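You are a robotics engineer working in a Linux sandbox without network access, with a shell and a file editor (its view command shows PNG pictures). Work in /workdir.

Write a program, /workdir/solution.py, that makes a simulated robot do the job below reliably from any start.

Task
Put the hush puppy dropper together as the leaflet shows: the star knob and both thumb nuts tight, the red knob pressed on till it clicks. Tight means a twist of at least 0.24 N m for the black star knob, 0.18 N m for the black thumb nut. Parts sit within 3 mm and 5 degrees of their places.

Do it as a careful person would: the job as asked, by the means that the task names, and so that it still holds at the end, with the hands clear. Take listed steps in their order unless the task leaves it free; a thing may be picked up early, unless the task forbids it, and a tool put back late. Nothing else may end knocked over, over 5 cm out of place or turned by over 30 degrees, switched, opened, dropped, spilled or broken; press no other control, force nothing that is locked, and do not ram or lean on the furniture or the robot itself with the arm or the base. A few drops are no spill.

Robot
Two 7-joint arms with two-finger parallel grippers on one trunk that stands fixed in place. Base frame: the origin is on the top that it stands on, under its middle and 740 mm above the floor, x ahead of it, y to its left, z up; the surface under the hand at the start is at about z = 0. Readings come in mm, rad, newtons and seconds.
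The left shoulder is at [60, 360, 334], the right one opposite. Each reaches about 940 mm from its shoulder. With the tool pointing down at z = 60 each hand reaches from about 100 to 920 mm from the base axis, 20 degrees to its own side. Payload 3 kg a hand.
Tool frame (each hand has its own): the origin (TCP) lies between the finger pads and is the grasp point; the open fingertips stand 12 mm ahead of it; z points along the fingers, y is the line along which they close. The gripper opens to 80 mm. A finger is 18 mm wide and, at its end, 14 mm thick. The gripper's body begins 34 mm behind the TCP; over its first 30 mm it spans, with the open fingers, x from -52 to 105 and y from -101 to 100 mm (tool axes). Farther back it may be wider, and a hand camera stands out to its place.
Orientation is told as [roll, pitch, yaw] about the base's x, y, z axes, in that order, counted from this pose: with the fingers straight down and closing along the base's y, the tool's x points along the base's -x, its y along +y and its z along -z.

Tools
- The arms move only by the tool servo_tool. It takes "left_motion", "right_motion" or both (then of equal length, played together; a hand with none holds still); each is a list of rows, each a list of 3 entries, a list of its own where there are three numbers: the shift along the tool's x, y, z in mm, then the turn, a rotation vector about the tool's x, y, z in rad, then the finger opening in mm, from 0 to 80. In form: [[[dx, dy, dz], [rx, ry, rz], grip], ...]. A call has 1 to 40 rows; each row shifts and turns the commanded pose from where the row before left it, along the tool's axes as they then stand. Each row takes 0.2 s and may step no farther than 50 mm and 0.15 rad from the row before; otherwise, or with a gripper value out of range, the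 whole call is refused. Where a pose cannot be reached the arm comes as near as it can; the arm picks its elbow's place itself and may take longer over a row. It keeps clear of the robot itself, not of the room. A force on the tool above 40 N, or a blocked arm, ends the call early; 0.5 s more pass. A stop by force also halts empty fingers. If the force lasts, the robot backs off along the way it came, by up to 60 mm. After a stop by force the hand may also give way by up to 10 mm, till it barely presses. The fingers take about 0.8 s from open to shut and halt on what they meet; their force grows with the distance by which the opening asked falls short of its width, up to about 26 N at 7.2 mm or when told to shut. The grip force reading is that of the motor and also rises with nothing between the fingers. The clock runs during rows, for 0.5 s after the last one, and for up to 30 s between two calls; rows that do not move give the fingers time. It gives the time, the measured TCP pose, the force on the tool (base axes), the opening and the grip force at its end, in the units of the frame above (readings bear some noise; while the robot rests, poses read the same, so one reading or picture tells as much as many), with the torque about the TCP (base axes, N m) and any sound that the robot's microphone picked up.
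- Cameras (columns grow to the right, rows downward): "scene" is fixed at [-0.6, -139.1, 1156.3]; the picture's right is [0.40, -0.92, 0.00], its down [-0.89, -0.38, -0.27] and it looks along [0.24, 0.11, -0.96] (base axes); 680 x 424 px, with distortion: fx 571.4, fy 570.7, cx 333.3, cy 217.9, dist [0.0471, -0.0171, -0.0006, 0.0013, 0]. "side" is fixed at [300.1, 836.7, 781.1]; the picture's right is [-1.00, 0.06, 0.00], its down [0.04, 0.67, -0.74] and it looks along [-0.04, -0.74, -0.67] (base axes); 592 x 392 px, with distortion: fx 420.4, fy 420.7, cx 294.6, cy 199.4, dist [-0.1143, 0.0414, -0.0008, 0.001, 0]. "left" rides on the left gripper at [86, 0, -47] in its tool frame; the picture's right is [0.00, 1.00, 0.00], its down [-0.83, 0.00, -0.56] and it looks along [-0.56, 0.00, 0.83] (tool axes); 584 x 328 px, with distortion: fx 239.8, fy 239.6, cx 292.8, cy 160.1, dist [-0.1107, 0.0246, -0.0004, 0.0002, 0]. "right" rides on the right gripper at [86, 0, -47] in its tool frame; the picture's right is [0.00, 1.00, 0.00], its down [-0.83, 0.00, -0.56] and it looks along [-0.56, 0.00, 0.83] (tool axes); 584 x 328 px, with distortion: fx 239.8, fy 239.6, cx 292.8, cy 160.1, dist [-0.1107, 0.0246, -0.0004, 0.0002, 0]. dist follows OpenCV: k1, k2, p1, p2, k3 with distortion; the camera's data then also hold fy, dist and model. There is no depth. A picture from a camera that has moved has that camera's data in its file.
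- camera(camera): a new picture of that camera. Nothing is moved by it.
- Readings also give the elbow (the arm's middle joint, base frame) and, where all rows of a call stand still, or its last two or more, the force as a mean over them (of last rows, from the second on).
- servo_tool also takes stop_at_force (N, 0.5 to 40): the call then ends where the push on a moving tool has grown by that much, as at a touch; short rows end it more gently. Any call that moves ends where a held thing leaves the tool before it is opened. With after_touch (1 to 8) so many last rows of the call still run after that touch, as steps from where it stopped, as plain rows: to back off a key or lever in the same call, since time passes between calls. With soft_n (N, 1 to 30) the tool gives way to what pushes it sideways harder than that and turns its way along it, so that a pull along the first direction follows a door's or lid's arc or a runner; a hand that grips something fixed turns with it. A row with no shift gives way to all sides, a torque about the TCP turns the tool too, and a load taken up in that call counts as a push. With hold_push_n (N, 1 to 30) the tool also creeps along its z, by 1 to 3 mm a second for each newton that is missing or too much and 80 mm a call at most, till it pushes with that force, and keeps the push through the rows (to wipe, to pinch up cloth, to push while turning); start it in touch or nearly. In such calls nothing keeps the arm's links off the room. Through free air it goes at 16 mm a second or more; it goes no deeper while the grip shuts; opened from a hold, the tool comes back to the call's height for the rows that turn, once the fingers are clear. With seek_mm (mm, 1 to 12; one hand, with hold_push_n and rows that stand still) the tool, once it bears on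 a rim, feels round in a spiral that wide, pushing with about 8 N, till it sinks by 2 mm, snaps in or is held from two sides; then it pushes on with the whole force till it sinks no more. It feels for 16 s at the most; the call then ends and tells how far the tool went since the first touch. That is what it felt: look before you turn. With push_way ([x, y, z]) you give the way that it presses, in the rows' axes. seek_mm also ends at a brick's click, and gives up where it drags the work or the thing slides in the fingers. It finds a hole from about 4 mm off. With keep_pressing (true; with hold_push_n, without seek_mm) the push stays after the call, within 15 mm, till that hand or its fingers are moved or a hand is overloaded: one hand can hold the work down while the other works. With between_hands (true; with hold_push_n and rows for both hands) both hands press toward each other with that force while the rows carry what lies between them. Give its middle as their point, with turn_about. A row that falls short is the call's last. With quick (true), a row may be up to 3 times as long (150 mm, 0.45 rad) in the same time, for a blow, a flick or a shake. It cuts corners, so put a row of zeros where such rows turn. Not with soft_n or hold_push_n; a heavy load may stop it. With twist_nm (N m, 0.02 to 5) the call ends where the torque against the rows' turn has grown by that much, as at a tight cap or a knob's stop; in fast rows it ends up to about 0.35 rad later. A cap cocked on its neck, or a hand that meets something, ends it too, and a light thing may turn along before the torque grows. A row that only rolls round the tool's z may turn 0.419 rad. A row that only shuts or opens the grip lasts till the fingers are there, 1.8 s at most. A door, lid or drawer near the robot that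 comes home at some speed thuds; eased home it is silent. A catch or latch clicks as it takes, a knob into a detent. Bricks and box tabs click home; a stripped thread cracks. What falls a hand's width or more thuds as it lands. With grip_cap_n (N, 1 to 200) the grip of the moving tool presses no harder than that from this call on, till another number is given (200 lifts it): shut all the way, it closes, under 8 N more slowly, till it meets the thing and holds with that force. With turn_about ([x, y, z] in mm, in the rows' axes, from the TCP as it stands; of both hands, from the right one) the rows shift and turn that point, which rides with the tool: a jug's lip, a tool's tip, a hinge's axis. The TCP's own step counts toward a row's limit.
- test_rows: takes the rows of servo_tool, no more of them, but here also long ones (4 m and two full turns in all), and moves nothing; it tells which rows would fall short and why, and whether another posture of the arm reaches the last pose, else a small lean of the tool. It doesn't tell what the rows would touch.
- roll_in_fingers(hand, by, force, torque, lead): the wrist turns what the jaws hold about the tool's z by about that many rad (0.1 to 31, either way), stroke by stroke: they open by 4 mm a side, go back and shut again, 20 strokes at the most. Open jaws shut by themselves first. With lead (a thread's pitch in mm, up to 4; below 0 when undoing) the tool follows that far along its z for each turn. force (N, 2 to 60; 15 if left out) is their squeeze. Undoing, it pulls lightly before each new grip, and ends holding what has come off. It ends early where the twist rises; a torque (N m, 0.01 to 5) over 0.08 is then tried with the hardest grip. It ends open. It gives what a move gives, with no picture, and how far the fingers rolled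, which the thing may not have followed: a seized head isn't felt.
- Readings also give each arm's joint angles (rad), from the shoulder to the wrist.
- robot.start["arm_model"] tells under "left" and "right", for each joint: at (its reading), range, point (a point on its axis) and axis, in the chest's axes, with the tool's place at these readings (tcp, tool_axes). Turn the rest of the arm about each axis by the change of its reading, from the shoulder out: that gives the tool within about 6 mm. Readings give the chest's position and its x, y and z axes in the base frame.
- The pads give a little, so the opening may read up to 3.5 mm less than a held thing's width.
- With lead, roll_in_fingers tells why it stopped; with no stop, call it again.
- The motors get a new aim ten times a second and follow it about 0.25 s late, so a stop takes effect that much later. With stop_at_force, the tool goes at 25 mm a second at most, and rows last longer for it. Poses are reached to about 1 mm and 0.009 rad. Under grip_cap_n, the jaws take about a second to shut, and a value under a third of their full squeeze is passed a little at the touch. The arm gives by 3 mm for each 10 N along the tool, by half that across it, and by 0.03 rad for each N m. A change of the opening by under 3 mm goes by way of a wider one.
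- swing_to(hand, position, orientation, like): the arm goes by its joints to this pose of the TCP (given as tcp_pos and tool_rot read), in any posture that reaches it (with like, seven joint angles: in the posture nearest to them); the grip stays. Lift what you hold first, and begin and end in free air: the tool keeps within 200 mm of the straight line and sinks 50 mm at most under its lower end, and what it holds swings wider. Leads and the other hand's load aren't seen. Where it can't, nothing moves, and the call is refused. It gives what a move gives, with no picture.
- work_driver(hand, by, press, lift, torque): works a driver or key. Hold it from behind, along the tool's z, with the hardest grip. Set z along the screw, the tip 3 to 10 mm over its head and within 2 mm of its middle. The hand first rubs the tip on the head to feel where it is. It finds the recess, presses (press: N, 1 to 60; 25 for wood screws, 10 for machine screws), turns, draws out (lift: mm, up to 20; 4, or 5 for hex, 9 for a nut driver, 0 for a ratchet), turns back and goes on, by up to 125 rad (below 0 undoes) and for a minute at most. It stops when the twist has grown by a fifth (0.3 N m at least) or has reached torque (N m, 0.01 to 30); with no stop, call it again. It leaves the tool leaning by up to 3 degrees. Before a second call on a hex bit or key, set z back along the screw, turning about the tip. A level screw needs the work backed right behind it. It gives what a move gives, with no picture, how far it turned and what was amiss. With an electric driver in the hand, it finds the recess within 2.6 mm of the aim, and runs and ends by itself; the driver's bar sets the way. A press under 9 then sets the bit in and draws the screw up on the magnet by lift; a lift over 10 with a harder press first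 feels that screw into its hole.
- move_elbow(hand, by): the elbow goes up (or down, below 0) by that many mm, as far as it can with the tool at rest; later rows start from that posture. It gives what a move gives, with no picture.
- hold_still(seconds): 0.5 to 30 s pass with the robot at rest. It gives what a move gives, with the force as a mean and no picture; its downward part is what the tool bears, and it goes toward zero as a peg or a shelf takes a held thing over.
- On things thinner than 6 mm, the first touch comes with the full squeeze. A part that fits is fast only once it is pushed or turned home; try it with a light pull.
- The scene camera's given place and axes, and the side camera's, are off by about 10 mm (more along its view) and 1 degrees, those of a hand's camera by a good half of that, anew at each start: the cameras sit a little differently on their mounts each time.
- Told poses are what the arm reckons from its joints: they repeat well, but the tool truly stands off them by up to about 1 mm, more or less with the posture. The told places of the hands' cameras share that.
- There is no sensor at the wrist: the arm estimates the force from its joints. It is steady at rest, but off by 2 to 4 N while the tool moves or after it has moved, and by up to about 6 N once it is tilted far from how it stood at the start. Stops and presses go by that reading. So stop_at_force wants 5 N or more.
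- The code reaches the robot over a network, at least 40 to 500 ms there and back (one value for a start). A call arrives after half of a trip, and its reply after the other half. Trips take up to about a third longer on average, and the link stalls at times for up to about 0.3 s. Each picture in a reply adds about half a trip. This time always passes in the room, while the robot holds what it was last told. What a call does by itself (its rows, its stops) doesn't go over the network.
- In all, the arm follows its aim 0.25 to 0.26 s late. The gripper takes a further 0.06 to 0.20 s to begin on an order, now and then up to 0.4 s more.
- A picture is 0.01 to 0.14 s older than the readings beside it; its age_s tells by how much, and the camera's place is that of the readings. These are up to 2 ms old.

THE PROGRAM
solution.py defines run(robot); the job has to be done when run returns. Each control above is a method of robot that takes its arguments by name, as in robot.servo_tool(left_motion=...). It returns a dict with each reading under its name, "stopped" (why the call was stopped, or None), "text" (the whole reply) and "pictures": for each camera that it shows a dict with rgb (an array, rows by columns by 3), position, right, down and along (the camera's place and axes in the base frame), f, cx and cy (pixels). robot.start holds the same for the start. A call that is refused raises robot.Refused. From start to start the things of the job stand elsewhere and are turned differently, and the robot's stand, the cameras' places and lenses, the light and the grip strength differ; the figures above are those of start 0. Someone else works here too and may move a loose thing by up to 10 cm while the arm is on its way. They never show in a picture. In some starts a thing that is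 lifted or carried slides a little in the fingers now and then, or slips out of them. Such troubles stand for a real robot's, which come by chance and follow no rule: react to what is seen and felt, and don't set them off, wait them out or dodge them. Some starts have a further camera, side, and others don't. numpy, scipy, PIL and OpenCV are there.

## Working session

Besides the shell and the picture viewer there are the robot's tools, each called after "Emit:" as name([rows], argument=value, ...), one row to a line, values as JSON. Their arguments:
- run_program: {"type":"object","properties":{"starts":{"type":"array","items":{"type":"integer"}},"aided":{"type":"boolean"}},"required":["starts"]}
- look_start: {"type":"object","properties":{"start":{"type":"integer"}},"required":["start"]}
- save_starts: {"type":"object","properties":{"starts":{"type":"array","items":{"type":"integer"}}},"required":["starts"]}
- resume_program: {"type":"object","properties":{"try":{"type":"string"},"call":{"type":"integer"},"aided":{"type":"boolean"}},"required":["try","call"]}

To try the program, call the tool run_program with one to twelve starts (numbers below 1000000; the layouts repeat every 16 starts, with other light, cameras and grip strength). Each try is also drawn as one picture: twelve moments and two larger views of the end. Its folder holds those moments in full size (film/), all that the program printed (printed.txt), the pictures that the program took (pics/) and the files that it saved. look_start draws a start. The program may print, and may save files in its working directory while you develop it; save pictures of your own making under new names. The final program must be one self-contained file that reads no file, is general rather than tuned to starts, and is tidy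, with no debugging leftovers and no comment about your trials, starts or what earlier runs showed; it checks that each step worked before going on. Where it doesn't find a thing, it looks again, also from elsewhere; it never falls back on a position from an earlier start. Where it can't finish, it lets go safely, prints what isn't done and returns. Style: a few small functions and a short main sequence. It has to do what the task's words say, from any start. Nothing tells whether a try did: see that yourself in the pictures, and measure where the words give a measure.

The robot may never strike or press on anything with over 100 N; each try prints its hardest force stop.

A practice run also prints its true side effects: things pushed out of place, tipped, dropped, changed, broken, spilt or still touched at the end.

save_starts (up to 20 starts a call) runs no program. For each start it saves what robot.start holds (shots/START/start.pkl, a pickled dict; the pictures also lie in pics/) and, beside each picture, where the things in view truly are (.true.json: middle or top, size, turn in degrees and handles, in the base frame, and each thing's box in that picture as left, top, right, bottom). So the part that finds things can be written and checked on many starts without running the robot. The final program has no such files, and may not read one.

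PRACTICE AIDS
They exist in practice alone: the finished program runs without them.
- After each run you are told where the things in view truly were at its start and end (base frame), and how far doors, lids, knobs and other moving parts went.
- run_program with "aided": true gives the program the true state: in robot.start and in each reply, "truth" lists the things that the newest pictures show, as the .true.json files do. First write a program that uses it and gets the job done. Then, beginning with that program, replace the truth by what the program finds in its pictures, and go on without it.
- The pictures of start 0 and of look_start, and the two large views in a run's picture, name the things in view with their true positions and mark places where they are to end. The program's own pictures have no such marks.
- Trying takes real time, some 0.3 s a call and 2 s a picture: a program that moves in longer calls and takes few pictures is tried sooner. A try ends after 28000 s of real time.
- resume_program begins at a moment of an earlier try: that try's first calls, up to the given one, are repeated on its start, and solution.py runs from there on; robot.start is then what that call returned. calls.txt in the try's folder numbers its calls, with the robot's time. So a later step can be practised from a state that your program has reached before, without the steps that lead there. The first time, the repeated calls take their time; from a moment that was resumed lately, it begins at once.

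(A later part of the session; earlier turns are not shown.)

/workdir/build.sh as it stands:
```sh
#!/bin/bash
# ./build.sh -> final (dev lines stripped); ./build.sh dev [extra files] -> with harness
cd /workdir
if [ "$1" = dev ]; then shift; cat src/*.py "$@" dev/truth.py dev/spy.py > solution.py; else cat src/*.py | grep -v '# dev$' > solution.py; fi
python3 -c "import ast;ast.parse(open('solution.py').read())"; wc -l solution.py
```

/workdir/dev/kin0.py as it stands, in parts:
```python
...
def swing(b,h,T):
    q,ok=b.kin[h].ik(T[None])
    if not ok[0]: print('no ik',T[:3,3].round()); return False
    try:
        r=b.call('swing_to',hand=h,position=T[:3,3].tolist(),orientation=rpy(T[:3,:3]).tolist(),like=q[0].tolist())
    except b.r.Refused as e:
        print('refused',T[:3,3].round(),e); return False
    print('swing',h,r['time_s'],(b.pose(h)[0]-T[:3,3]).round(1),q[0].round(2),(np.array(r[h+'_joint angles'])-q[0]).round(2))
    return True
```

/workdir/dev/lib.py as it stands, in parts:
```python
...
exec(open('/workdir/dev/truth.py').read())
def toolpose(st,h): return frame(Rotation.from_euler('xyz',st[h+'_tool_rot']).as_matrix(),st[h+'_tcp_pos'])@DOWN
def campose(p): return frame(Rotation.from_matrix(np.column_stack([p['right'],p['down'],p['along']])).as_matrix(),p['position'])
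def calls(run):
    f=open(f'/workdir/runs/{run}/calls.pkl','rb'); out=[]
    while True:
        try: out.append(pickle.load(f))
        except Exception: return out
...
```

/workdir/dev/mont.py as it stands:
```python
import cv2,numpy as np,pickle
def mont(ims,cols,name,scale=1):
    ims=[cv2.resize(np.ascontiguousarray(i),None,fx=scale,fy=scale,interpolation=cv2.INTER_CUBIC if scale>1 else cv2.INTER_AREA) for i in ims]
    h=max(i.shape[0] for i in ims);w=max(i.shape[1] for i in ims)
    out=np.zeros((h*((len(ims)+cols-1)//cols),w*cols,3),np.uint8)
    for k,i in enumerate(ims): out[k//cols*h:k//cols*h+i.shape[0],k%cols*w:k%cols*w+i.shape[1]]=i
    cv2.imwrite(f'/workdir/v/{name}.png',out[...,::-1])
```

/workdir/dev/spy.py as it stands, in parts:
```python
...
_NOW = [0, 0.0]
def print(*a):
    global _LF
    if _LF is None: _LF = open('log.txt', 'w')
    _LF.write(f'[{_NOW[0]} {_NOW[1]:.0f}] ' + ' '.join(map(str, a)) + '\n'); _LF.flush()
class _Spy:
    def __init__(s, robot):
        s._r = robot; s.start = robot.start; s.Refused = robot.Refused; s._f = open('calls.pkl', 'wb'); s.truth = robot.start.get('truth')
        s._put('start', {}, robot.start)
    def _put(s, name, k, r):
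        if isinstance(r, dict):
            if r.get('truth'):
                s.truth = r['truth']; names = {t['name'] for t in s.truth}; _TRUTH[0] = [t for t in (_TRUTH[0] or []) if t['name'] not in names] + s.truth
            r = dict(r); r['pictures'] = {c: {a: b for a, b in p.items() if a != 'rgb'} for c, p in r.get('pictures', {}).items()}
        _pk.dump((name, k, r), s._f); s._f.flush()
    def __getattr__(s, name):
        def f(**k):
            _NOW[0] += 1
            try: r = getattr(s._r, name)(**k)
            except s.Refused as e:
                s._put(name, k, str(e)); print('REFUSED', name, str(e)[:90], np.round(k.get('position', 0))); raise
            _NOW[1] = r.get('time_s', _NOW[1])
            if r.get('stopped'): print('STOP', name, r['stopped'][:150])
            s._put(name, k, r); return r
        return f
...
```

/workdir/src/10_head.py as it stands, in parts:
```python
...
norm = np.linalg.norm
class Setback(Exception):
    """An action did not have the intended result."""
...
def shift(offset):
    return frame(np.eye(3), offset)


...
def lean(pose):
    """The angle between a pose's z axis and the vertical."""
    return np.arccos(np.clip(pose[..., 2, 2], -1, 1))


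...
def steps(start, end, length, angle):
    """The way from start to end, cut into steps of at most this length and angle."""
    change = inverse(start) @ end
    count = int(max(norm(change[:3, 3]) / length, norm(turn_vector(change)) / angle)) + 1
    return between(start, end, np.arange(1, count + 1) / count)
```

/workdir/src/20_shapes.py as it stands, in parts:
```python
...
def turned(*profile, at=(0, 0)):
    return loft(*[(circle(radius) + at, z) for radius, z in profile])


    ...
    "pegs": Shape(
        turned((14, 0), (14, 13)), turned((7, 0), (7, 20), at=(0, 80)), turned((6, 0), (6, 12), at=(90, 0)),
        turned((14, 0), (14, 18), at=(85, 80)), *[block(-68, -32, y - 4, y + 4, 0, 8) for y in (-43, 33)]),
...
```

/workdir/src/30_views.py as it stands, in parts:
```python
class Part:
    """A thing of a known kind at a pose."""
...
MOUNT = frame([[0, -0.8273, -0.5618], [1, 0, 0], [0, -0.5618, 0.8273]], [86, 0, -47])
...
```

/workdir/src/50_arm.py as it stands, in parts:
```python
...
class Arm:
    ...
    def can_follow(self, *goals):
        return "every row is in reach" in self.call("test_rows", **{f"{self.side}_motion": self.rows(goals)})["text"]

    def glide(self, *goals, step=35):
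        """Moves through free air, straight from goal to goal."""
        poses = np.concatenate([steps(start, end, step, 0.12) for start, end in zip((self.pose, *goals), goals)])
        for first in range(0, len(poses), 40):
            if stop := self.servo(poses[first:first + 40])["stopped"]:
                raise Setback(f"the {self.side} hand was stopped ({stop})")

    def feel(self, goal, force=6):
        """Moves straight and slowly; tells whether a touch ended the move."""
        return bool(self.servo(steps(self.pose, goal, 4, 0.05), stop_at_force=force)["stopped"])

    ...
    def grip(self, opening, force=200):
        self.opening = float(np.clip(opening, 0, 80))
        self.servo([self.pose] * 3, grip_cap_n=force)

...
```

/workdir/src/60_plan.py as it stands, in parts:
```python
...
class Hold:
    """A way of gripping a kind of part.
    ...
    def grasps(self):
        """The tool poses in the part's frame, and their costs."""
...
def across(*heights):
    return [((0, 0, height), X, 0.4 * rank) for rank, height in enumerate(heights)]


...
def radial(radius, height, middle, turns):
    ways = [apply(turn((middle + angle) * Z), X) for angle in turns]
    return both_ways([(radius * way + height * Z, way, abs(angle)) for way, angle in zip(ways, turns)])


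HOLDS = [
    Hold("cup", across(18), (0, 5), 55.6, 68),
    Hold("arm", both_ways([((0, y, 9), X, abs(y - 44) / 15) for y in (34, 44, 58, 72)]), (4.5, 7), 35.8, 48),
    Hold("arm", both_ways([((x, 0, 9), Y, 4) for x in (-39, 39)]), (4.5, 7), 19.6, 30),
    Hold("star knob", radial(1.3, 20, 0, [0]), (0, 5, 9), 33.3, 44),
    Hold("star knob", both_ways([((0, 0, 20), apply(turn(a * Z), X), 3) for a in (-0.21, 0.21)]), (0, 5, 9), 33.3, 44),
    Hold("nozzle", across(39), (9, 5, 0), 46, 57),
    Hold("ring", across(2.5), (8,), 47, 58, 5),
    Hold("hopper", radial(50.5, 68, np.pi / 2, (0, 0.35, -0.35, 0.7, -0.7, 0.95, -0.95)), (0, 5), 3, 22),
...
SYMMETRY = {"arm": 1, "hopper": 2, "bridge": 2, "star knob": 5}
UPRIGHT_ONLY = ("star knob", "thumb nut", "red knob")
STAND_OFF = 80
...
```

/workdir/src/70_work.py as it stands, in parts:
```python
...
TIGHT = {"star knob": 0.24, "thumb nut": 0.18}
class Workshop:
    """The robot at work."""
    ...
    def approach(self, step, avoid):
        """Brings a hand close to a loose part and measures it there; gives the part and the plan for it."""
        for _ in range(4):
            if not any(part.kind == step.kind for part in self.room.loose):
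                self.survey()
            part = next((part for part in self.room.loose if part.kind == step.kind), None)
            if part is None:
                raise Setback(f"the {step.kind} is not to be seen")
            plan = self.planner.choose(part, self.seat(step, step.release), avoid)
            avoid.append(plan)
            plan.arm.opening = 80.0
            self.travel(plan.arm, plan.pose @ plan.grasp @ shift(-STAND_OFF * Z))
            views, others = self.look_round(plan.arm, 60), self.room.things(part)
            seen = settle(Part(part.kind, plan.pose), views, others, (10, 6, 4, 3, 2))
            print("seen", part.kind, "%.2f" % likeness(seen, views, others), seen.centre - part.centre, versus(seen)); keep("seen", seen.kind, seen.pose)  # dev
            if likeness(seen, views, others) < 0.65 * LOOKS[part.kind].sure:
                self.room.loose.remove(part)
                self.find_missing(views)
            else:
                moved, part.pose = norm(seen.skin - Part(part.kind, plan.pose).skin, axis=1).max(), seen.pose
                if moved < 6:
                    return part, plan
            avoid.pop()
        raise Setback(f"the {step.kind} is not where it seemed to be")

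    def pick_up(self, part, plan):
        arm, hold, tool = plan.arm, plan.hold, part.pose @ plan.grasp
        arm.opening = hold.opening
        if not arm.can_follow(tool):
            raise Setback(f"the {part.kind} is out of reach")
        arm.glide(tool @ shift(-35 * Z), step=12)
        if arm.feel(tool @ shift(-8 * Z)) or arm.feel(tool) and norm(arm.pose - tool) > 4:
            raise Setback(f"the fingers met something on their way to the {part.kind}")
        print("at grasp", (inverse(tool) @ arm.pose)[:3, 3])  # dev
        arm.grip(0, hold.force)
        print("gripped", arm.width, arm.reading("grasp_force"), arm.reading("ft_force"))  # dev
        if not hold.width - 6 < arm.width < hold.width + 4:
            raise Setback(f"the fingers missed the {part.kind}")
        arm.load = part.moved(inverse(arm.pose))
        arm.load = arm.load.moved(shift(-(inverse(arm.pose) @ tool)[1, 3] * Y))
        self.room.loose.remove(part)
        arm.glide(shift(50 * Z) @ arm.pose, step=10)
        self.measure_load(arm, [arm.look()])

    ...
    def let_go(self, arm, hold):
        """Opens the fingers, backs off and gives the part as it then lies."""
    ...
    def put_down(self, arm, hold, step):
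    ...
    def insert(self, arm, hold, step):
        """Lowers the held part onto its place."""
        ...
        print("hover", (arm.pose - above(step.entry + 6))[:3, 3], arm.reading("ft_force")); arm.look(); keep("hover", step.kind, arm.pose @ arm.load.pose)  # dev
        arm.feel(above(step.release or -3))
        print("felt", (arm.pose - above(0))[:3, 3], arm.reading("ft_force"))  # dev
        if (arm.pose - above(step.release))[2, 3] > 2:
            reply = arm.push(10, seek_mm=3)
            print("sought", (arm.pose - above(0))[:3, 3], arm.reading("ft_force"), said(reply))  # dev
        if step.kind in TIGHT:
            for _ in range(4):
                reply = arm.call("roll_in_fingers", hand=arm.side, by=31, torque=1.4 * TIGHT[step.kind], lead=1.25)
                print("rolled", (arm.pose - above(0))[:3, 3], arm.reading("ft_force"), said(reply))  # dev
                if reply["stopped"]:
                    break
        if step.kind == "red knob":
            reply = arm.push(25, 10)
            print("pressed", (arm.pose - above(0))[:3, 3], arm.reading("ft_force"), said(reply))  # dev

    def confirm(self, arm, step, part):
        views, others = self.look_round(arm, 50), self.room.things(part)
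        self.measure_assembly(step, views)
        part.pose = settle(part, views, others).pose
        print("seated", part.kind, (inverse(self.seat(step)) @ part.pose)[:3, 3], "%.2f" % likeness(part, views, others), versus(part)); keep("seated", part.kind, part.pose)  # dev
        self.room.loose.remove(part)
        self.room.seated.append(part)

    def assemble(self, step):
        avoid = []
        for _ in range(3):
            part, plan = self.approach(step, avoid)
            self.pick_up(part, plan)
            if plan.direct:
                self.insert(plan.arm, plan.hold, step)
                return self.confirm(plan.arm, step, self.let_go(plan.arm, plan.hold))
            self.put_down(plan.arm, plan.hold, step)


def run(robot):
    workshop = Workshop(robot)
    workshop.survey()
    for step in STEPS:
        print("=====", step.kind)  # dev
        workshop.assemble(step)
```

```bash
cd /workdir && python3 - <<'E'
import re
def sub(f,a,b):
    s=open(f).read(); assert s.count(a)==1,(f,a,s.count(a)); open(f,'w').write(s.replace(a,b))
sub('src/60_plan.py','Hold("ring", across(2.5), (8,), 47, 58, 5),','Hold("ring", radial(18.6, 2.5, 0, [0]), (11,), 8.7, 21),')
sub('src/20_shapes.py','turned((14, 0), (14, 13)), turned((7, 0)','turned((19, 0), (19, 7)), turned((7, 0)')
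sub('src/50_arm.py','steps(self.pose, goal, 4, 0.05), stop_at_force','steps(self.pose, goal, 2.5, 0.05), stop_at_force')
sub('src/70_work.py','norm(arm.pose - tool) > 4:','norm(arm.pose - tool) > 4.5:')
sub('src/70_work.py','torque=1.4 * TIGHT[step.kind], lead=1.25','torque=FACTOR * TIGHT[step.kind], lead=1.5')
sub('src/70_work.py','''        for _ in range(3):
            part, plan = self.approach(step, avoid)
            self.pick_up(part, plan)
            if plan.direct:
                self.insert(plan.arm, plan.hold, step)
                return self.confirm(plan.arm, step, self.let_go(plan.arm, plan.hold))
            self.put_down(plan.arm, plan.hold, step)
''','''        for _ in range(4):
            try:
                part, plan = self.approach(step, avoid)
                self.pick_up(part, plan)
                if plan.direct:
                    self.insert(plan.arm, plan.hold, step)
                    return self.confirm(plan.arm, step, self.let_go(plan.arm, plan.hold))
                self.put_down(plan.arm, plan.hold, step)
            except Setback as setback:
                print(f"SETBACK with the {step.kind}: {setback}")
                arm = plan.arm
                arm.load = None
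                arm.grip(plan.hold.opening)
                arm.glide(shift(60 * Z) @ arm.pose)
                arm.opening = 80.0
        raise Setback("gave up")
''')
s=open('dev/spy.py').read()
s=s.replace("""s.truth = r['truth']; names""","""_watch(r); s.truth = r['truth']; names""")
s=s.replace("s._r = robot; s.start = robot.start;","s._r = robot; s.start = {**(_CK['readings'] if _CK else {}), **robot.start};")
s=s.replace("s._put(name, k, str(e));","_NOW[0] -= 1;")
s=s.replace("class _Spy:","""import os as _os
_START = int(_os.getcwd().split('start')[-1].split('_')[0]) if 'start' in _os.getcwd() else 0
FACTOR = (1.6, 2.2)[_START % 2]
_CK = _pk.load(open(RESUME, 'rb')) if 'RESUME' in globals() else None
_LAST = {}
def _watch(r):
    for t in r['truth']:
        if 'centre' not in t or 'left_tcp_pos' not in r: continue
        c = np.array(t['centre'], float); n = t['name']; near = min(norm(c - r[h + '_tcp_pos']) for h in ('left', 'right'))
        old = _LAST.setdefault(n, [])
        if len(old) < 1 + ('nut' in n) and all(norm(c - o) > 15 for o in old): old.append(c)
        i = int(np.argmin([norm(c - o) for o in old]))
        if norm(c - old[i]) > 5 and near > 75: print('MOVED', n, old[i], '->', c, 'tilt', t.get('tilt'), 'hand', round(near))
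        if norm(c - old[i]) > 5: old[i] = c
def _survey(self, _f=Workshop.survey):
    if _CK and self.arms[0].mount is MOUNT:
        for arm, m in zip(self.arms, _CK['mounts']): arm.mount = m
        for k, v in _CK['room'].items(): setattr(self.room, k, [Part(*p) for p in v] if isinstance(v, list) else v)
    else: _f(self)
_STEP = [0]
def _assemble(self, step, _f=Workshop.assemble):
    i = _STEP[0]; _STEP[0] += 1
    if _CK and i < _CK['step'] or i in globals().get('SKIP', ()): return
    _pk.dump(dict(step=i, call=_NOW[0], mounts=[a.mount for a in self.arms], readings={k: v for k, v in self.arms[0].readings.items() if k != 'pictures'},
                  room={k: [(p.kind, p.pose) for p in v] if isinstance(v, list) else v for k, v in vars(self.room).items()}), open(f'ck{i}.pkl', 'wb'))
    print('=====', i, step.kind); _f(self, step)
Workshop.survey, Workshop.assemble = _survey, _assemble
class _Spy:""")
open('dev/spy.py','w').write(s)
sub('src/70_work.py','        print("=====", step.kind)  # dev\n','')
E
cat dev/plan.py; python3 - <<'E'
exec(open('/workdir/dev/lib.py').read())
h=[h for h in HOLDS if h.kind=='ring'][0]
print(h.grasps[1], np.degrees(np.pi-lean(h.grasps[0])))
E
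```

```text
# offline planning test on a run's survey
exec(open('/workdir/dev/lib.py').read())
class R: pass
import builtins
def shop(run):
    global print
    r=R(); r.start=calls(run)[0][2]; w=Workshop(r); fn=f'/workdir/runs/{run}/room.pkl'
    if not os.path.exists(fn):
        print=lambda *a:None
        V=loadviews(run,n=8)[:15]; w.find_missing(V)
        for p in truthparts(shottruth(int(run.split('start')[1]))):
            if p.kind=='hopper' and not any(q.kind=='hopper' and norm(q.centre-p.centre)<40 for q in w.room.loose):
                builtins.print('hopper missed'); w.room.loose=[q for q in w.room.loose if q.kind!='hopper']+[Part('hopper',p.pose@turn(-X*np.radians(p.tilt),51.5*Z))]
        w.add_pegs(); w.room.chart(V); print=builtins.print
        pickle.dump({k:[(p.kind,p.pose) for p in v] if isinstance(v,list) else v for k,v in vars(w.room).items()},open(fn,'wb'))
    for k,v in pickle.load(open(fn,'rb')).items(): setattr(w.room,k,[Part(*p) for p in v] if isinstance(v,list) else v)
    return w
if __name__=='__main__' and 'NOMAIN' not in globals():
  for run in sys.argv[1:]:
    w=shop(run); T=time.time()
    print=lambda *a: float(a[3].split()[1])>5 and builtins.print(run[9:],*a[1:],part.centre.round(),round(np.degrees(lean(part.pose))))
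    for step in STEPS:
        part=next((p for p in w.room.loose if p.kind==step.kind),None)
        if part:
            try: w.planner.choose(part,w.seat(step,step.release),[])
            except Setback as e: pass
            w.room.loose.remove(part)
        else: builtins.print(run,'no',step.kind)
        w.room.seated.append(Part(step.kind,w.seat(step)))
[6.28 5.76 1.05 0.52 0.   0.52 5.76 6.28 5.76 0.52 0.   0.52 1.05 5.76] [180. 165.  30.  15.   0.  15. 165. 180. 165.  15.   0.  15.  30. 165.]
```

```bash
cd /workdir && sed -i 's/UPRIGHT_ONLY = ("star knob",/UPRIGHT_ONLY = ("ring", "star knob",/' src/60_plan.py && echo 'SKIP=(0,2)' > dev/x_opt.py && ./build.sh dev dev/x_opt.py && free -m && (nohup sh -c 'for i in $(seq 1 100); do free -m | grep Mem; sleep 20; done' > /tmp/mem.log 2>&1 &)
```

```text
1393 solution.py
               total        used        free      shared  buff/cache   available
Mem:            3984         327        3591          13         286        3657
Swap:              0           0           0
```

Emit:
run_program(starts=[11,2,6,14,10,8], aided=true)

```text
start 11: the program ran to its end; ended at 428 s after 324 calls; force stops 1, the hardest at 40 N; side effects: none; picture: runs/015_start11/film.png
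truly, at the start (base frame, mm): dropper stand middle [374.0, 145.0, 59.0], turned -91.0 degrees; white drip cup middle [226.0, 32.0, 21.0], turned 167.0 degrees; hopper arm middle [259.0, 311.0, 30.0], turned -94.0 degrees; white nozzle middle [128.0, -179.0, 28.0], turned 107.0 degrees; red sealing ring middle [360.0, -80.0, 19.0], turned -90.0 degrees; batter hopper middle [453.0, 319.0, 60.0], turned 87.0 degrees; valve plunger middle [445.0, 0.0, 72.0], turned -90.0 degrees; valve spring middle [95.0, 27.0, 16.0], turned 0.0 degrees; teal bridge middle [310.0, -85.0, 21.0], turned -90.0 degrees; black star knob middle [421.0, -72.0, 22.0], turned 10.0 degrees; black thumb nut middle [346.0, -278.0, 7.0], turned -175.0 degrees; black thumb nut middle [137.0, -261.0, 7.0], turned 137.0 degrees; red lift knob middle [277.0, -205.0, 27.0], turned 96.0 degrees; dropper leaflet middle [608.0, -72.0, 133.0], turned -92.0 degrees; blue napkin middle [480.0, -443.0, 25.0], its own corners [[474.0, -481.0, 5.0], [546.0, -498.0, 11.0], [532.0, -482.0, 34.0], [450.0, -382.0, 5.0]], 23% lying open; yellow peg board middle [350.0, -85.0, 14.0], turned -90.0 degrees
truly, at the end (base frame, mm): dropper stand middle [374.0, 145.0, 59.0], turned -91.0 degrees; white drip cup middle [223.0, 33.0, 21.0], turned 167.0 degrees; hopper arm middle [389.0, 145.0, 110.0], turned -91.0 degrees; white nozzle middle [340.0, 147.0, 98.0], turned 61.0 degrees; red sealing ring middle [610.0, 470.0, 3.0], turned -108.0 degrees; batter hopper middle [453.0, 319.0, 60.0], turned 87.0 degrees; valve plunger middle [441.0, 2.0, 72.0], turned -89.0 degrees; valve spring middle [95.0, 27.0, 16.0], turned 0.0 degrees; teal bridge middle [307.0, -83.0, 21.0], turned -90.0 degrees; black star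 knob middle [418.0, -70.0, 22.0], turned 10.0 degrees; black thumb nut middle [346.0, -278.0, 7.0], turned -175.0 degrees; black thumb nut middle [137.0, -261.0, 7.0], turned 137.0 degrees; red lift knob middle [274.0, -204.0, 27.0], turned 96.0 degrees; yellow parts board middle [345.0, 369.0, 4.0], turned -91.0 degrees; red napkin middle [296.0, -440.0, 26.0], its own corners [[309.0, -447.0, 14.0], [371.0, -493.0, 14.0], [275.0, -428.0, 43.0], [189.0, -378.0, 1.0]], 30% lying open; blue napkin middle [480.0, -443.0, 25.0], its own corners [[474.0, -481.0, 5.0], [546.0, -498.0, 11.0], [532.0, -482.0, 34.0], [450.0, -382.0, 5.0]], 23% lying open
File "solution.py", line 1300, in assemble
    raise Setback("gave up")
<run_path>.Setback: gave up

start 2: the program ran to its end; ended at 375 s after 280 calls; force stops 0; side effects: none; picture: runs/015_start2/film.png
truly, at the start (base frame, mm): dropper stand middle [353.0, 197.0, 59.0], turned -92.0 degrees; white drip cup middle [100.0, 21.0, 13.0], turned -44.0 degrees; hopper arm middle [350.0, 353.0, 30.0], turned 77.0 degrees; white nozzle middle [242.0, -128.0, 36.0], turned 171.0 degrees; red sealing ring middle [360.0, -30.0, 19.0], turned -90.0 degrees; batter hopper middle [380.0, 556.0, 60.0], turned -27.0 degrees; valve plunger middle [445.0, 50.0, 72.0], turned -90.0 degrees; valve spring middle [399.0, -130.0, 24.0], turned -115.0 degrees; teal bridge middle [310.0, -35.0, 21.0], turned -90.0 degrees; black star knob middle [302.0, -224.0, 14.0], turned -174.0 degrees; black thumb nut middle [184.0, 156.0, 7.0], turned 52.0 degrees; black thumb nut middle [234.0, -214.0, 7.0], turned -111.0 degrees; red lift knob middle [462.0, -241.0, 19.0], turned 105.0 degrees; dropper leaflet middle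 [609.0, -48.0, 133.0], turned -87.0 degrees; blue napkin middle [480.0, -392.0, 25.0], its own corners [[474.0, -430.0, 5.0], [546.0, -447.0, 11.0], [532.0, -431.0, 34.0], [450.0, -332.0, 5.0]], 23% lying open; white linen tray middle [400.0, -412.0, 13.0], turned 0.0 degrees
truly, at the end (base frame, mm): dropper stand middle [353.0, 197.0, 59.0], turned -92.0 degrees; white drip cup middle [100.0, 21.0, 13.0], turned -44.0 degrees; hopper arm middle [368.0, 196.0, 110.0], turned -92.0 degrees; white nozzle middle [319.0, 198.0, 98.0], turned -159.0 degrees; red sealing ring middle [605.0, 412.0, 3.0], turned 82.0 degrees; batter hopper middle [380.0, 556.0, 60.0], turned -27.0 degrees; valve plunger middle [445.0, 49.0, 72.0], turned -90.0 degrees; valve spring middle [399.0, -131.0, 24.0], turned -115.0 degrees; teal bridge middle [310.0, -36.0, 21.0], turned -90.0 degrees; black star knob middle [302.0, -224.0, 14.0], turned -174.0 degrees; black thumb nut middle [184.0, 156.0, 7.0], turned 52.0 degrees; black thumb nut middle [234.0, -214.0, 7.0], turned -111.0 degrees; red lift knob middle [462.0, -241.0, 19.0], turned 105.0 degrees; yellow parts board middle [313.0, 441.0, 4.0], turned -91.0 degrees; green t-shirt middle [501.0, 785.0, 42.0], its own corners (two of the hem, then the upper outer ends) [[528.0, 741.0, 5.0], [491.0, 780.0, 5.0], [528.0, 896.0, 5.0], [535.0, 815.0, 5.0]], the middle of its top edge [513.0, 808.0, 75.0], 16% lying open; red napkin middle [296.0, -389.0, 26.0], its own corners [[309.0, -397.0, 14.0], [371.0, -443.0, 14.0], [275.0, -377.0, 43.0], [189.0, -328.0, 1.0]], 30% lying open
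File "solution.py", line 1300, in assemble
    raise Setback("gave up")
<run_path>.Setback: gave up

start 6: the program ran to its end; ended at 414 s after 306 calls; force stops 1, the hardest at 40 N; side effects: none; picture: runs/015_start6/film.png
truly, at the start (base frame, mm): dropper stand middle [384.0, 200.0, 59.0], turned -98.0 degrees; white drip cup middle [446.0, -213.0, 13.0], turned -92.0 degrees; hopper arm middle [421.0, 345.0, 30.0], turned 89.0 degrees; white nozzle middle [106.0, -34.0, 28.0], turned -103.0 degrees; red sealing ring middle [360.0, -30.0, 19.0], turned -90.0 degrees; batter hopper middle [421.0, 506.0, 60.0], turned -43.0 degrees; valve plunger middle [445.0, 50.0, 72.0], turned -90.0 degrees; valve spring middle [114.0, 85.0, 16.0], turned -24.0 degrees; teal bridge middle [310.0, -35.0, 21.0], turned -90.0 degrees; black star knob middle [437.0, -101.0, 22.0], turned -141.0 degrees; black thumb nut middle [188.0, 285.0, 7.0], turned 119.0 degrees; black thumb nut middle [207.0, 187.0, 7.0], turned -58.0 degrees; red lift knob middle [324.0, -223.0, 19.0], turned -111.0 degrees; dropper leaflet middle [613.0, -43.0, 133.0], turned -92.0 degrees; blue napkin middle [480.0, -393.0, 25.0], its own corners [[474.0, -431.0, 5.0], [546.0, -448.0, 11.0], [532.0, -432.0, 34.0], [450.0, -332.0, 5.0]], 23% lying open; yellow peg board middle [350.0, -35.0, 14.0], turned -90.0 degrees
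truly, at the end (base frame, mm): dropper stand middle [384.0, 200.0, 59.0], turned -98.0 degrees; white drip cup middle [446.0, -213.0, 13.0], turned -92.0 degrees; hopper arm middle [398.0, 198.0, 110.0], turned -97.0 degrees; white nozzle middle [349.0, 204.0, 98.0], turned 101.0 degrees; red sealing ring middle [615.0, 360.0, 3.0], turned -174.0 degrees; batter hopper middle [421.0, 506.0, 60.0], turned -43.0 degrees; valve plunger middle [445.0, 49.0, 72.0], turned -90.0 degrees; valve spring middle [114.0, 85.0, 16.0], turned -24.0 degrees; teal bridge middle [310.0, -36.0, 21.0], turned -90.0 degrees; black star knob middle [437.0, -102.0, 22.0], turned -141.0 degrees; black thumb nut middle [188.0, 285.0, 7.0], turned 119.0 degrees; black thumb nut middle [207.0, 187.0, 7.0], turned -58.0 degrees; red lift knob middle [324.0, -223.0, 19.0], turned -111.0 degrees; yellow parts board middle [350.0, 435.0, 4.0], turned -90.0 degrees; red napkin middle [296.0, -390.0, 26.0], its own corners [[309.0, -397.0, 14.0], [371.0, -443.0, 14.0], [275.0, -378.0, 43.0], [189.0, -328.0, 1.0]], 30% lying open; dropper leaflet middle [613.0, -43.0, 133.0], turned -92.0 degrees
File "solution.py", line 1300, in assemble
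    raise Setback("gave up")
<run_path>.Setback: gave up

start 14: the program ran to its end; ended at 512 s after 317 calls; force stops 0; side effects: none; picture: runs/015_start14/film.png
truly, at the start (base frame, mm): dropper stand middle [375.0, 204.0, 59.0], turned -101.0 degrees; white drip cup middle [336.0, -185.0, 17.0], turned 73.0 degrees; hopper arm middle [309.0, 375.0, 30.0], turned -90.0 degrees; white nozzle middle [364.0, -107.0, 36.0], turned -178.0 degrees; red sealing ring middle [360.0, -30.0, 19.0], turned -90.0 degrees; batter hopper middle [397.0, 558.0, 60.0], turned 14.0 degrees; valve plunger middle [445.0, 50.0, 72.0], turned -90.0 degrees; valve spring middle [170.0, 82.0, 16.0], turned 98.0 degrees; teal bridge middle [310.0, -35.0, 21.0], turned -90.0 degrees; black star knob middle [228.0, 127.0, 14.0], turned -118.0 degrees; black thumb nut middle [208.0, 274.0, 7.0], turned -146.0 degrees; black thumb nut middle [417.0, -176.0, 7.0], turned 41.0 degrees; red lift knob middle [218.0, -218.0, 19.0], turned 152.0 degrees; dropper leaflet middle [611.0, -47.0, 133.0], turned -89.0 degrees; yellow peg board middle [350.0, -35.0, 14.0], turned -90.0 degrees; blue napkin middle [480.0, -392.0, 25.0], its own corners [[474.0, -430.0, 5.0], [546.0, -447.0, 11.0], [532.0, -431.0, 34.0], [450.0, -332.0, 5.0]], 23% lying open
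truly, at the end (base frame, mm): dropper stand middle [375.0, 204.0, 59.0], turned -101.0 degrees; white drip cup middle [336.0, -185.0, 17.0], turned 73.0 degrees; hopper arm middle [389.0, 202.0, 110.0], turned -101.0 degrees; white nozzle middle [341.0, 211.0, 98.0], turned 97.0 degrees; red sealing ring middle [600.0, 430.0, 3.0], turned 67.0 degrees; batter hopper middle [397.0, 558.0, 60.0], turned 14.0 degrees; valve plunger middle [445.0, 50.0, 72.0], turned -90.0 degrees; valve spring middle [170.0, 82.0, 16.0], turned 98.0 degrees; teal bridge middle [310.0, -35.0, 21.0], turned -90.0 degrees; black star knob middle [228.0, 127.0, 14.0], turned -118.0 degrees; black thumb nut middle [208.0, 274.0, 7.0], turned -146.0 degrees; black thumb nut middle [417.0, -176.0, 7.0], turned 41.0 degrees; red lift knob middle [218.0, -218.0, 19.0], turned 152.0 degrees; yellow parts board middle [350.0, 435.0, 4.0], turned -90.0 degrees; green t-shirt middle [501.0, 785.0, 42.0], its own corners (two of the hem, then the upper outer ends) [[528.0, 741.0, 5.0], [491.0, 780.0, 5.0], [528.0, 896.0, 5.0], [535.0, 815.0, 5.0]], the middle of its top edge [513.0, 808.0, 75.0], 16% lying open; red napkin middle [296.0, -389.0, 26.0], its own corners [[309.0, -397.0, 14.0], [371.0, -443.0, 14.0], [275.0, -377.0, 43.0], [189.0, -328.0, 1.0]], 30% lying open
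File "solution.py", line 1300, in assemble
    raise Setback("gave up")
<run_path>.Setback: gave up

start 10: the program ran to its end; ended at 147 s after 119 calls; force stops 0; side effects: none; picture: runs/015_start10/film.png
truly, at the start (base frame, mm): dropper stand middle [354.0, 209.0, 59.0], turned -91.0 degrees; white drip cup middle [182.0, -57.0, 13.0], turned 88.0 degrees; hopper arm middle [125.0, 196.0, 22.0], turned 118.0 degrees; white nozzle middle [110.0, -115.0, 28.0], turned -179.0 degrees; red sealing ring middle [360.0, -30.0, 19.0], turned -90.0 degrees; batter hopper middle [346.0, 438.0, 60.0], turned 52.0 degrees; valve plunger middle [445.0, 50.0, 72.0], turned -90.0 degrees; valve spring middle [252.0, 26.0, 24.0], turned 113.0 degrees; teal bridge middle [310.0, -35.0, 21.0], turned -90.0 degrees; black star knob middle [145.0, 13.0, 14.0], turned 49.0 degrees; black thumb nut middle [310.0, 80.0, 15.0], turned -105.0 degrees; black thumb nut middle [261.0, -132.0, 15.0], turned 26.0 degrees; red lift knob middle [378.0, -238.0, 19.0], turned 24.0 degrees; dropper leaflet middle [618.0, -66.0, 133.0], turned -91.0 degrees; yellow parts board middle [352.0, 477.0, 4.0], turned -105.0 degrees; blue napkin middle [480.0, -393.0, 25.0], its own corners [[474.0, -431.0, 5.0], [546.0, -448.0, 11.0], [532.0, -432.0, 34.0], [450.0, -332.0, 5.0]], 23% lying open
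truly, at the end (base frame, mm): dropper stand middle [354.0, 209.0, 59.0], turned -91.0 degrees; white drip cup middle [182.0, -57.0, 13.0], turned 88.0 degrees; hopper arm middle [125.0, 196.0, 22.0], turned 118.0 degrees; white nozzle middle [110.0, -115.0, 28.0], turned -179.0 degrees; red sealing ring middle [360.0, -30.0, 19.0], turned -90.0 degrees; batter hopper middle [346.0, 438.0, 60.0], turned 52.0 degrees; valve plunger middle [445.0, 50.0, 72.0], turned -90.0 degrees; valve spring middle [252.0, 26.0, 24.0], turned 113.0 degrees; teal bridge middle [310.0, -35.0, 21.0], turned -90.0 degrees; black star knob middle [145.0, 13.0, 14.0], turned 49.0 degrees; black thumb nut middle [310.0, 80.0, 15.0], turned -105.0 degrees; black thumb nut middle [261.0, -132.0, 15.0], turned 26.0 degrees; red lift knob middle [378.0, -238.0, 19.0], turned 24.0 degrees; yellow peg board middle [350.0, -35.0, 14.0], turned -90.0 degrees; blue laundry basket middle [400.0, 800.0, 35.0], turned -90.0 degrees; yellow parts board middle [352.0, 477.0, 4.0], turned -105.0 degrees
File "solution.py", line 1300, in assemble
    raise Setback("gave up")
<run_path>.Setback: gave up

start 8: the program ran to its end; ended at 395 s after 327 calls; force stops 0; side effects: none; picture: runs/015_start8/film.png
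truly, at the start (base frame, mm): dropper stand middle [180.0, 103.0, 59.0], turned 91.0 degrees; white drip cup middle [331.0, -314.0, 13.0], turned 112.0 degrees; hopper arm middle [312.0, 275.0, 30.0], turned 78.0 degrees; white nozzle middle [405.0, 107.0, 28.0], turned -22.0 degrees; red sealing ring middle [360.0, -130.0, 19.0], turned -90.0 degrees; batter hopper middle [371.0, 456.0, 60.0], turned -163.0 degrees; valve plunger middle [445.0, -50.0, 72.0], turned -90.0 degrees; valve spring middle [455.0, 40.0, 16.0], turned 115.0 degrees; teal bridge middle [310.0, -135.0, 21.0], turned -90.0 degrees; black star knob middle [249.0, -92.0, 22.0], turned 20.0 degrees; black thumb nut middle [147.0, -100.0, 7.0], turned 115.0 degrees; black thumb nut middle [189.0, -196.0, 7.0], turned 176.0 degrees; red lift knob middle [122.0, -210.0, 19.0], turned -40.0 degrees; dropper leaflet middle [601.0, -144.0, 133.0], turned -92.0 degrees; yellow peg board middle [350.0, -135.0, 14.0], turned -90.0 degrees; yellow parts board middle [387.0, 355.0, 4.0], turned -92.0 degrees
truly, at the end (base frame, mm): dropper stand middle [180.0, 103.0, 59.0], turned 91.0 degrees; white drip cup middle [331.0, -314.0, 13.0], turned 112.0 degrees; hopper arm middle [166.0, 103.0, 110.0], turned 92.0 degrees; white nozzle middle [215.0, 105.0, 98.0], turned -67.0 degrees; red sealing ring middle [571.0, 280.0, 3.0], turned -173.0 degrees; batter hopper middle [371.0, 456.0, 60.0], turned -163.0 degrees; valve plunger middle [445.0, -51.0, 72.0], turned -90.0 degrees; valve spring middle [455.0, 40.0, 16.0], turned 115.0 degrees; teal bridge middle [310.0, -136.0, 21.0], turned -90.0 degrees; black star knob middle [249.0, -93.0, 22.0], turned 27.0 degrees; black thumb nut middle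 [147.0, -100.0, 7.0], turned 115.0 degrees; black thumb nut middle [189.0, -196.0, 7.0], turned 176.0 degrees; red lift knob middle [122.0, -210.0, 19.0], turned -40.0 degrees; yellow parts board middle [387.0, 355.0, 4.0], turned -92.0 degrees; dropper leaflet middle [601.0, -144.0, 133.0], turned -92.0 degrees; green t-shirt middle [501.0, 685.0, 42.0], its own corners (two of the hem, then the upper outer ends) [[528.0, 641.0, 5.0], [491.0, 680.0, 5.0], [528.0, 796.0, 5.0], [536.0, 714.0, 5.0]], the middle of its top edge [513.0, 707.0, 75.0], 16% lying open
File "solution.py", line 1300, in assemble
    raise Setback("gave up")
<run_path>.Setback: gave up
```

```bash
cd /workdir; sort -k3 -n /tmp/mem.log | tail -1; sed -n '/===== 4/,$p' runs/015_start2/log.txt | grep '^\[' | cut -c1-190 | head -24; echo; grep -h -e SETBACK -e MOVED -e 'limit' -e END -e 'choose ring' -e REFUSED runs/015_start{11,6,14,8}/log.txt | cut -c1-150; echo; sed -n '/===== 1/,$p' runs/015_start10/log.txt | grep '^\[' | cut -c1-170
```

```text
Mem:            3984        1639        2326          13         240        2345
[160 216] ===== 4 ring
[160 216] choose ring left total 23.3 STAGED fitter left 20.0 tilt 0 world 0 [19.  0. 14.]
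[174 234] seen ring 0.73 [-0.64 -0.17  0.38] at [359.  -29.6  16. ] lean 0.0 | err [-1.   0.4 -0.5] tilt 0
[178 240] STOP servo_tool stopped in row 3 (left hand): the force on the tool changed by as much as was asked; the commanded pose now lies on the row's line, as far along as th
[178 240] at grasp [ 0.22 -0.03 -2.77]
[179 242] gripped 8.6 23.0 [1.5 1.9 0.9]
[182 244] load loose [-0.44 -0.15  0.13] [ 0.07 -0.39 -0.  ] 0.78 -> 0.82 at [358.  -29.4  65.8] lean 0.4 | err [-1.   0.6  0.3] tilt 0
[182 244] put down [0.05] [570.   360.04   0.  ] 0.0
[187 254] load loose [-0.69 -0.18  0.48] [ 0.06 -0.31  0.  ] 0.81 -> 0.83 at [569.8 359.6  49.1] lean 0.3 | err [-1.2 -0.4 -0.4] tilt 0
[189 258] STOP servo_tool stopped in row 7 (left hand): the force on the tool changed by as much as was asked; the commanded pose now lies on the row's line, as far along as th
[191 261] choose ring left total 23.3 STAGED fitter left 20.0 tilt 0 world 0 [19.  0. 14.]
[203 271] seen ring 0.84 [-0.28  0.2   0.7 ] at [570.1 360.   -0. ] lean 0.0 | err [-0.9 -1.  -0.5] tilt 0
[207 277] at grasp [ 0.36 -0.19  0.15]
[208 279] gripped 8.7 22.8 [1.2 0.5 1.2]
[211 282] load loose [-0.46 -0.08  0.06] [ 0.13 -0.19  0.  ] 0.76 -> 0.82 at [570.  359.2  49.4] lean 0.2 | err [-1.  -0.8 -0.1] tilt 0
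[211 282] put down [0.17] [605.   410.04   0.  ] 0.0
[215 285] load loose [-0.36 -0.09  0.17] [ 0.11 -0.28  0.  ] 0.80 -> 0.81 at [604.5 409.9  50.5] lean 0.2 | err [-0.5 -1.1  0. ] tilt 0
[217 288] STOP servo_tool stopped in row 7 (left hand): the force on the tool changed by as much as was asked; the commanded pose now lies on the row's line, as far along as th
[219 292] choose ring left total 23.2 STAGED fitter left 20.0 tilt 0 world 0 [19.  0. 14.]
[233 308] seen ring 0.85 [ 0.09 -0.49 -0.45] at [605.1 409.5  -0.1] lean 0.0 | err [-0.9 -0.5 -0.6] tilt 0
[237 314] at grasp [-0.45 -0.28 -0.7 ]
[238 316] gripped 8.9 22.8 [0.1 1.1 0.4]
[241 319] load loose [-1.51 -0.09 -0.45] [ 0.01 -0.35 -0.  ] 0.10 -> 0.81 at [605.3 408.5  49.6] lean 0.3 | err [ 0.3 -0.5  0.1] tilt 0
[241 319] put down [0.08] [570.02 360.04   0.  ] 0.0

[106 144] REFUSED swing_to it found no way there; nothing moved [ 127. -179.  280.]
[161 203] choose ring left total 23.5 STAGED fitter left 20.0 tilt 0 world 0 [19.  0. 14.]
[181 229] SETBACK with the ring: the left hand was stopped (stopped in row 3 (left hand): the held thing left the tool; the commanded pose is now the 
[233 295] choose ring left total 23.5 STAGED fitter left 20.0 tilt 0 world 0 [19.  0. 14.]
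[264 355] choose ring left total 23.6 STAGED fitter left 20.0 tilt 0 world 0 [19.  0. 14.]
[294 393] choose ring left total 23.4 STAGED fitter left 20.0 tilt 0 world 0 [19.  0. 14.]
[321 424] STOP servo_tool stopped in row 7 (left hand): the force on the tool passed its limit at 40 N (the readings are from after the stop); the com
[323 428] END wall 779 cpu 48 MB 310
[161 210] choose ring left total 23.4 STAGED fitter left 20.0 tilt 0 world 0 [19.  0. 14.]
[187 250] MOVED red sealing ring [600. 345. 267.] -> [578. 385.   3.] tilt 0 hand 86
[187 250] SETBACK with the ring: the left hand was stopped (stopped in row 7 (left hand): the held thing left the tool; the commanded pose is now the 
[239 318] choose ring left total 23.4 STAGED fitter left 20.0 tilt 0 world 0 [19.  0. 14.]
[269 366] choose ring left total 23.4 STAGED fitter left 20.0 tilt 0 world 0 [19.  0. 14.]
[299 403] choose ring left total 23.4 STAGED fitter left 20.0 tilt 0 world 0 [19.  0. 14.]
[304 410] STOP servo_tool stopped in row 2 (left hand): the force on the tool passed its limit at 40 N (the readings are from after the stop); the com
[304 410] SETBACK with the ring: the left hand was stopped (stopped in row 2 (left hand): the force on the tool passed its limit at 40 N (the readings
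[306 414] END wall 750 cpu 32 MB 314
[66 113] SETBACK with the arm: the arm is out of reach
[83 140] SETBACK with the arm: the arm is out of reach
[194 306] choose ring left total 23.2 STAGED fitter left 20.0 tilt 0 world 0 [19.  0. 14.]
[226 363] choose ring left total 23.3 STAGED fitter left 20.0 tilt 0 world 0 [19.  0. 14.]
[255 406] choose ring left total 23.2 STAGED fitter left 20.0 tilt 0 world 0 [19.  0. 14.]
[286 460] choose ring left total 23.2 STAGED fitter left 20.0 tilt 0 world 0 [19.  0. 14.]
[317 512] END wall 886 cpu 28 MB 311
[158 176] choose ring left total 23.2 STAGED fitter left 20.0 tilt 0 world 0 [19.  0. 14.]
[182 208] MOVED red sealing ring [ 360. -129.   69.] -> [259. -53.  11.] tilt 180 hand 238
[182 208] SETBACK with the ring: the left hand was stopped (stopped in row 5 (left hand): the held thing left the tool; the commanded pose is now the 
[234 270] choose ring left total 23.4 STAGED fitter left 20.0 tilt 0 world 0 [19.  0. 14.]
[265 318] choose ring left total 23.2 STAGED fitter left 20.0 tilt 0 world 0 [19.  0. 14.]
[296 356] choose ring left total 23.2 STAGED fitter left 20.0 tilt 0 world 0 [19.  0. 14.]
[327 395] END wall 745 cpu 32 MB 298

[51 63] ===== 1 arm
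[51 63] choose arm right total 1.9 direct fitter right 0.1 tilt 0 world 0 [ 0. 44. 14.]
[64 88] seen arm 0.66 [-0.63 -0.5  -1.17] at [167.7 218.   -1.3] lean 0.0 | err [-1.1 -0.9 -1.3] tilt 0
[65 88] SETBACK with the arm: the arm is out of reach
[67 91] choose arm right total 2.0 direct fitter right 0.1 tilt 0 world 0 [ 0. 44. 14.]
[81 106] seen arm 0.66 [1.5  0.09 1.37] at [169.2 218.2   0.1] lean 0.0 | err [ 0.4 -0.9  0.1] tilt 0
[82 106] SETBACK with the arm: the arm is out of reach
[84 110] choose arm right total 3.4 direct fitter right 0.1 tilt 0 world 0 [ 0. 72. 14.]
[99 123] seen arm 0.65 [-0.79  0.11 -0.21] at [168.4 218.3  -0.1] lean 0.0 | err [-0.4 -0.7 -0.1] tilt 0
[100 123] SETBACK with the arm: the arm is out of reach
[102 126] choose arm right total 3.5 direct fitter right 0.1 tilt 0 world 0 [ 0. 72. 14.]
[116 144] seen arm 0.69 [-0.34 -0.13 -0.16] at [168.1 218.1  -0.3] lean 0.0 | err [-0.8 -0.8 -0.3] tilt 0
[117 144] SETBACK with the arm: the arm is out of reach
[119 147] Traceback (most recent call last):
[119 147] END wall 266 cpu 20 MB 299
```

```bash
cd /workdir && python3 - <<'E'
exec(open('dev/lib.py').read())
for r in ('015_start10','015_start14','015_start6','015_start8','015_start11'):
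    C=calls(r)
    for i,(n,k,rep) in enumerate(C):
        if isinstance(rep,dict) and 'left_tcp_pos' in rep: st=rep
        if n=='test_rows' and 'every row' not in rep['text']:
            h=list(k)[0].split('_')[0]; print(r,i,h,st[h+'_tcp_pos'],np.round(st[h+'_tool_rot'],2),np.round(k[h+'_motion'][0][0]),np.round(st[h+'_joint angles'],2),rep['text'][:330].replace('\n',' / '))
C=calls('015_start6')
for n,k,rep in C[300:306]:
    if 'left_tcp_pos' in rep: print(n,rep['left_tcp_pos'],rep['left_tool_rot'],rep['left_ft_force'],rep['left_joint angles'])
E
sed -n '/===== 1/,/===== 3/p' runs/015_start14/log.txt | cut -c1-150 | head -12
```

```text
015_start10 65 right [162.7, 142.3, 241.7] [ 0.    0.   -2.66] [ -4. -65. 229.] [ 1.23  0.01  0.14  2.3  -0.    0.83 -2.25] right hand would fall short: row 1 (row 1: the arm would meet the other arm; short by 237.0 mm and 0.0 rad; no clear posture reaches the last pose from here; it does with the tool turned by [0.471, 0.244, 0.0] rad about the base axes)
015_start10 82 right [209.9, 152.5, 268.7] [-0.   -0.    0.48] [ 50.  78. 255.] [ 1.07  0.03  0.22  2.2  -0.01  0.91  0.81] right hand would fall short: row 1 (row 1: the arm would meet the other arm; short by 271.0 mm and 0.0 rad; no clear posture reaches the last pose from here; it does with the tool turned by [0.471, 0.244, 0.0] rad about the base axes)
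015_start10 85 right [209.7, 152.6, 329.2] [-0.   -0.    0.48] [ 78.  77. 235.] [ 1.06 -0.04  0.22  2.12  0.01  1.06  0.8 ] right hand would fall short: row 1 (row 1: the arm would meet the other arm; short by 249.0 mm and 0.0 rad; no clear posture reaches the last pose from here; it does with the tool turned by [0.471, 0.244, 0.0] rad about the base axes)
015_start10 92 right [133.0, 119.7, 135.6] [0.   0.   0.48] [-60.  60.  -0.] [ 1.35  0.16  0.06  2.45 -0.02  0.53  0.95] right hand would fall short: row 1 (row 1: the arm would meet the other arm; short by 9.0 mm and 0.0 rad; no clear posture reaches the last pose from here; it does with the tool turned by [-0.122, 0.227, 0.0] rad about the base axes)
015_start10 100 right [105.4, 172.3, 117.5] [0.   0.01 0.48] [ -6.  11. 104.] [ 0.65  0.46  0.8   2.25 -0.55  0.64  1.38] right hand would fall short: row 1 (row 1: the arm would meet the robot's body; short by 105.0 mm and 0.0 rad; no clear posture reaches the last pose from here; it does with the tool turned by [0.471, 0.244, 0.0] rad about the base axes)
015_start10 117 right [104.9, 173.5, 118.3] [ 0.01 -0.   -2.65] [  5. -11. 105.] [ 0.7   0.44  0.76  2.25 -0.52  0.64 -1.78] right hand would fall short: row 1 (row 1: the arm would meet the robot's body; short by 106.0 mm and 0.017 rad; no clear posture reaches the last pose from here; it does with the tool turned by [0.471, 0.244, 0.0] rad about the base axes)
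015_start14 58 right [304.2, 315.3, 217.2] [ 0.   -0.    3.14] [-60. -60.  -1.] [ 0.41  1.25  1.43  1.36 -1.23  1.51 -1.4 ] right hand would fall short: row 1 (row 1: the arm would meet the other arm; short by 34.0 mm and 0.0 rad; no clear posture reaches the last pose from here; it does with the tool turned by [0.192, 0.192, 0.0] rad about the base axes)
015_start14 66 right [304.7, 374.5, 199.4] [-0.   -0.    3.14] [ -1.  -1. 178.] [ 0.68  1.33  1.36  0.97 -1.25  1.54 -1.52] right hand would fall short: row 1 (row 1: the arm would meet the other arm; short by 176.0 mm and 0.0 rad; another posture of the arm reaches the last pose)
015_start14 83 right [304.3, 376.5, 200.0] [-0. -0.  0.] [  1.  -1. 179.] [ 0.69  1.38  1.45  0.94 -1.35  1.59  1.62] right hand would fall short: row 1 (row 1: the arm would meet the other arm; short by 179.0 mm and 0.0 rad; another posture of the arm reaches the last pose)
015_start14 93 right [333.0, 314.5, 118.7] [ 0.    0.   -3.14] [-60. -60.  -0.] [ 0.69  0.95  0.69  1.39 -0.65  1.04 -1.64] right hand would fall short: row 1 (row 1: the arm would meet the other arm; short by 43.0 mm and 0.0 rad; no clear posture reaches the last pose from here; it does with the tool turned by [0.262, 0.0, 0.0] rad about the base axes)
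015_start11 57 right [250.6, 251.4, 119.5] [0.   0.   3.08] [   0. -120.   -0.] [ 0.26  1.19  1.28  1.78 -1.24  1.23 -1.16] right hand would fall short: row 1 (row 1: the arm would meet the other arm; short by 56.0 mm and 0.0 rad; no clear posture reaches the last pose from here; it does with the tool turned by [0.262, -0.017, 0.0] rad about the base axes)
015_start11 114 left [185.8, -192.5, 146.0] [-0.   -0.   -1.81] [  -0. -120.    1.] [ 0.49  0.5   0.86  2.14 -0.56  0.74 -0.09] left hand would fall short: row 1 (row 1: the arm would meet the other arm; short by 10.0 mm and 0.0 rad; no clear posture reaches the last pose from here; it does with the tool turned by [0.07, 0.262, 0.0] rad about the base axes)
servo_tool [630.8, 352.1, 280.5] [0.016, 0.007, -2.096] [0.6, 0.4, 0.1] [-0.038, 0.113, 0.052, 2.07, -0.005, 0.942, -2.08]
swing_to [632.1, 364.8, 280.3] [0.01, -0.002, -1.309] [0.8, -1.8, 0.1] [-0.012, 0.12, 0.005, 2.058, -0.002, 0.953, -1.316]
servo_tool [632.6, 364.9, 92.9] [0.004, 0.002, -1.313] [-0.3, -0.4, 0.7] [-0.017, 0.45, 0.01, 2.138, -0.012, 0.55, -1.311]
servo_tool [649.2, 369.1, 97.8] [0.006, 0.002, -1.313] [-1.4, -0.2, 0.9] [-0.026, 0.475, 0.01, 2.077, -0.012, 0.585, -1.319]
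servo_tool [649.1, 369.2, 97.5] [0.006, 0.002, -1.313] [-1.1, -0.2, 0.5] [-0.026, 0.475, 0.01, 2.077, -0.012, 0.585, -1.318]
[51 83] ===== 1 arm
[51 83] choose arm right total 0.5 direct fitter right 0.1 tilt 0 world 0 [ 0. 44. 14.]
[65 113] seen arm 0.75 [-0.32  0.35 -0.6 ] at [259.5 375.5   7.5] lean 0.0 | err [-0.   0.5 -0.5] tilt 0
[66 113] SETBACK with the arm: the arm is out of reach
[68 118] choose arm right total 0.6 direct fitter right 0.1 tilt 0 world 0 [ 0. 44. 14.]
[82 140] seen arm 0.75 [ 0.67 -0.31  0.15] at [260.1 375.1   7.6] lean 0.0 | err [ 0.6  0.2 -0.4] tilt 0
[83 140] SETBACK with the arm: the arm is out of reach
[85 145] choose arm right total 2.6 direct fitter right 0.1 tilt 0 world 0 [ 0. 72. 14.]
[100 169] seen arm 0.72 [-0.34  0.13  0.37] at [259.8 375.3   8. ] lean 0.0 | err [0.3 0.4 0. ] tilt 0
[104 177] at grasp [ 0.31 -0.04 -0.59]
[105 179] gripped 35.9 24.7 [ 0.2  2.2 -0.5]
[108 182] load loose [ 0.04 -0.05 -0.44] [ 0.03 -0.5  -0.09] 0.45 -> 0.52 at [259.8 375.1  58.3] lean 0.4 | err [0.4 0.2 1. ] tilt 0
```

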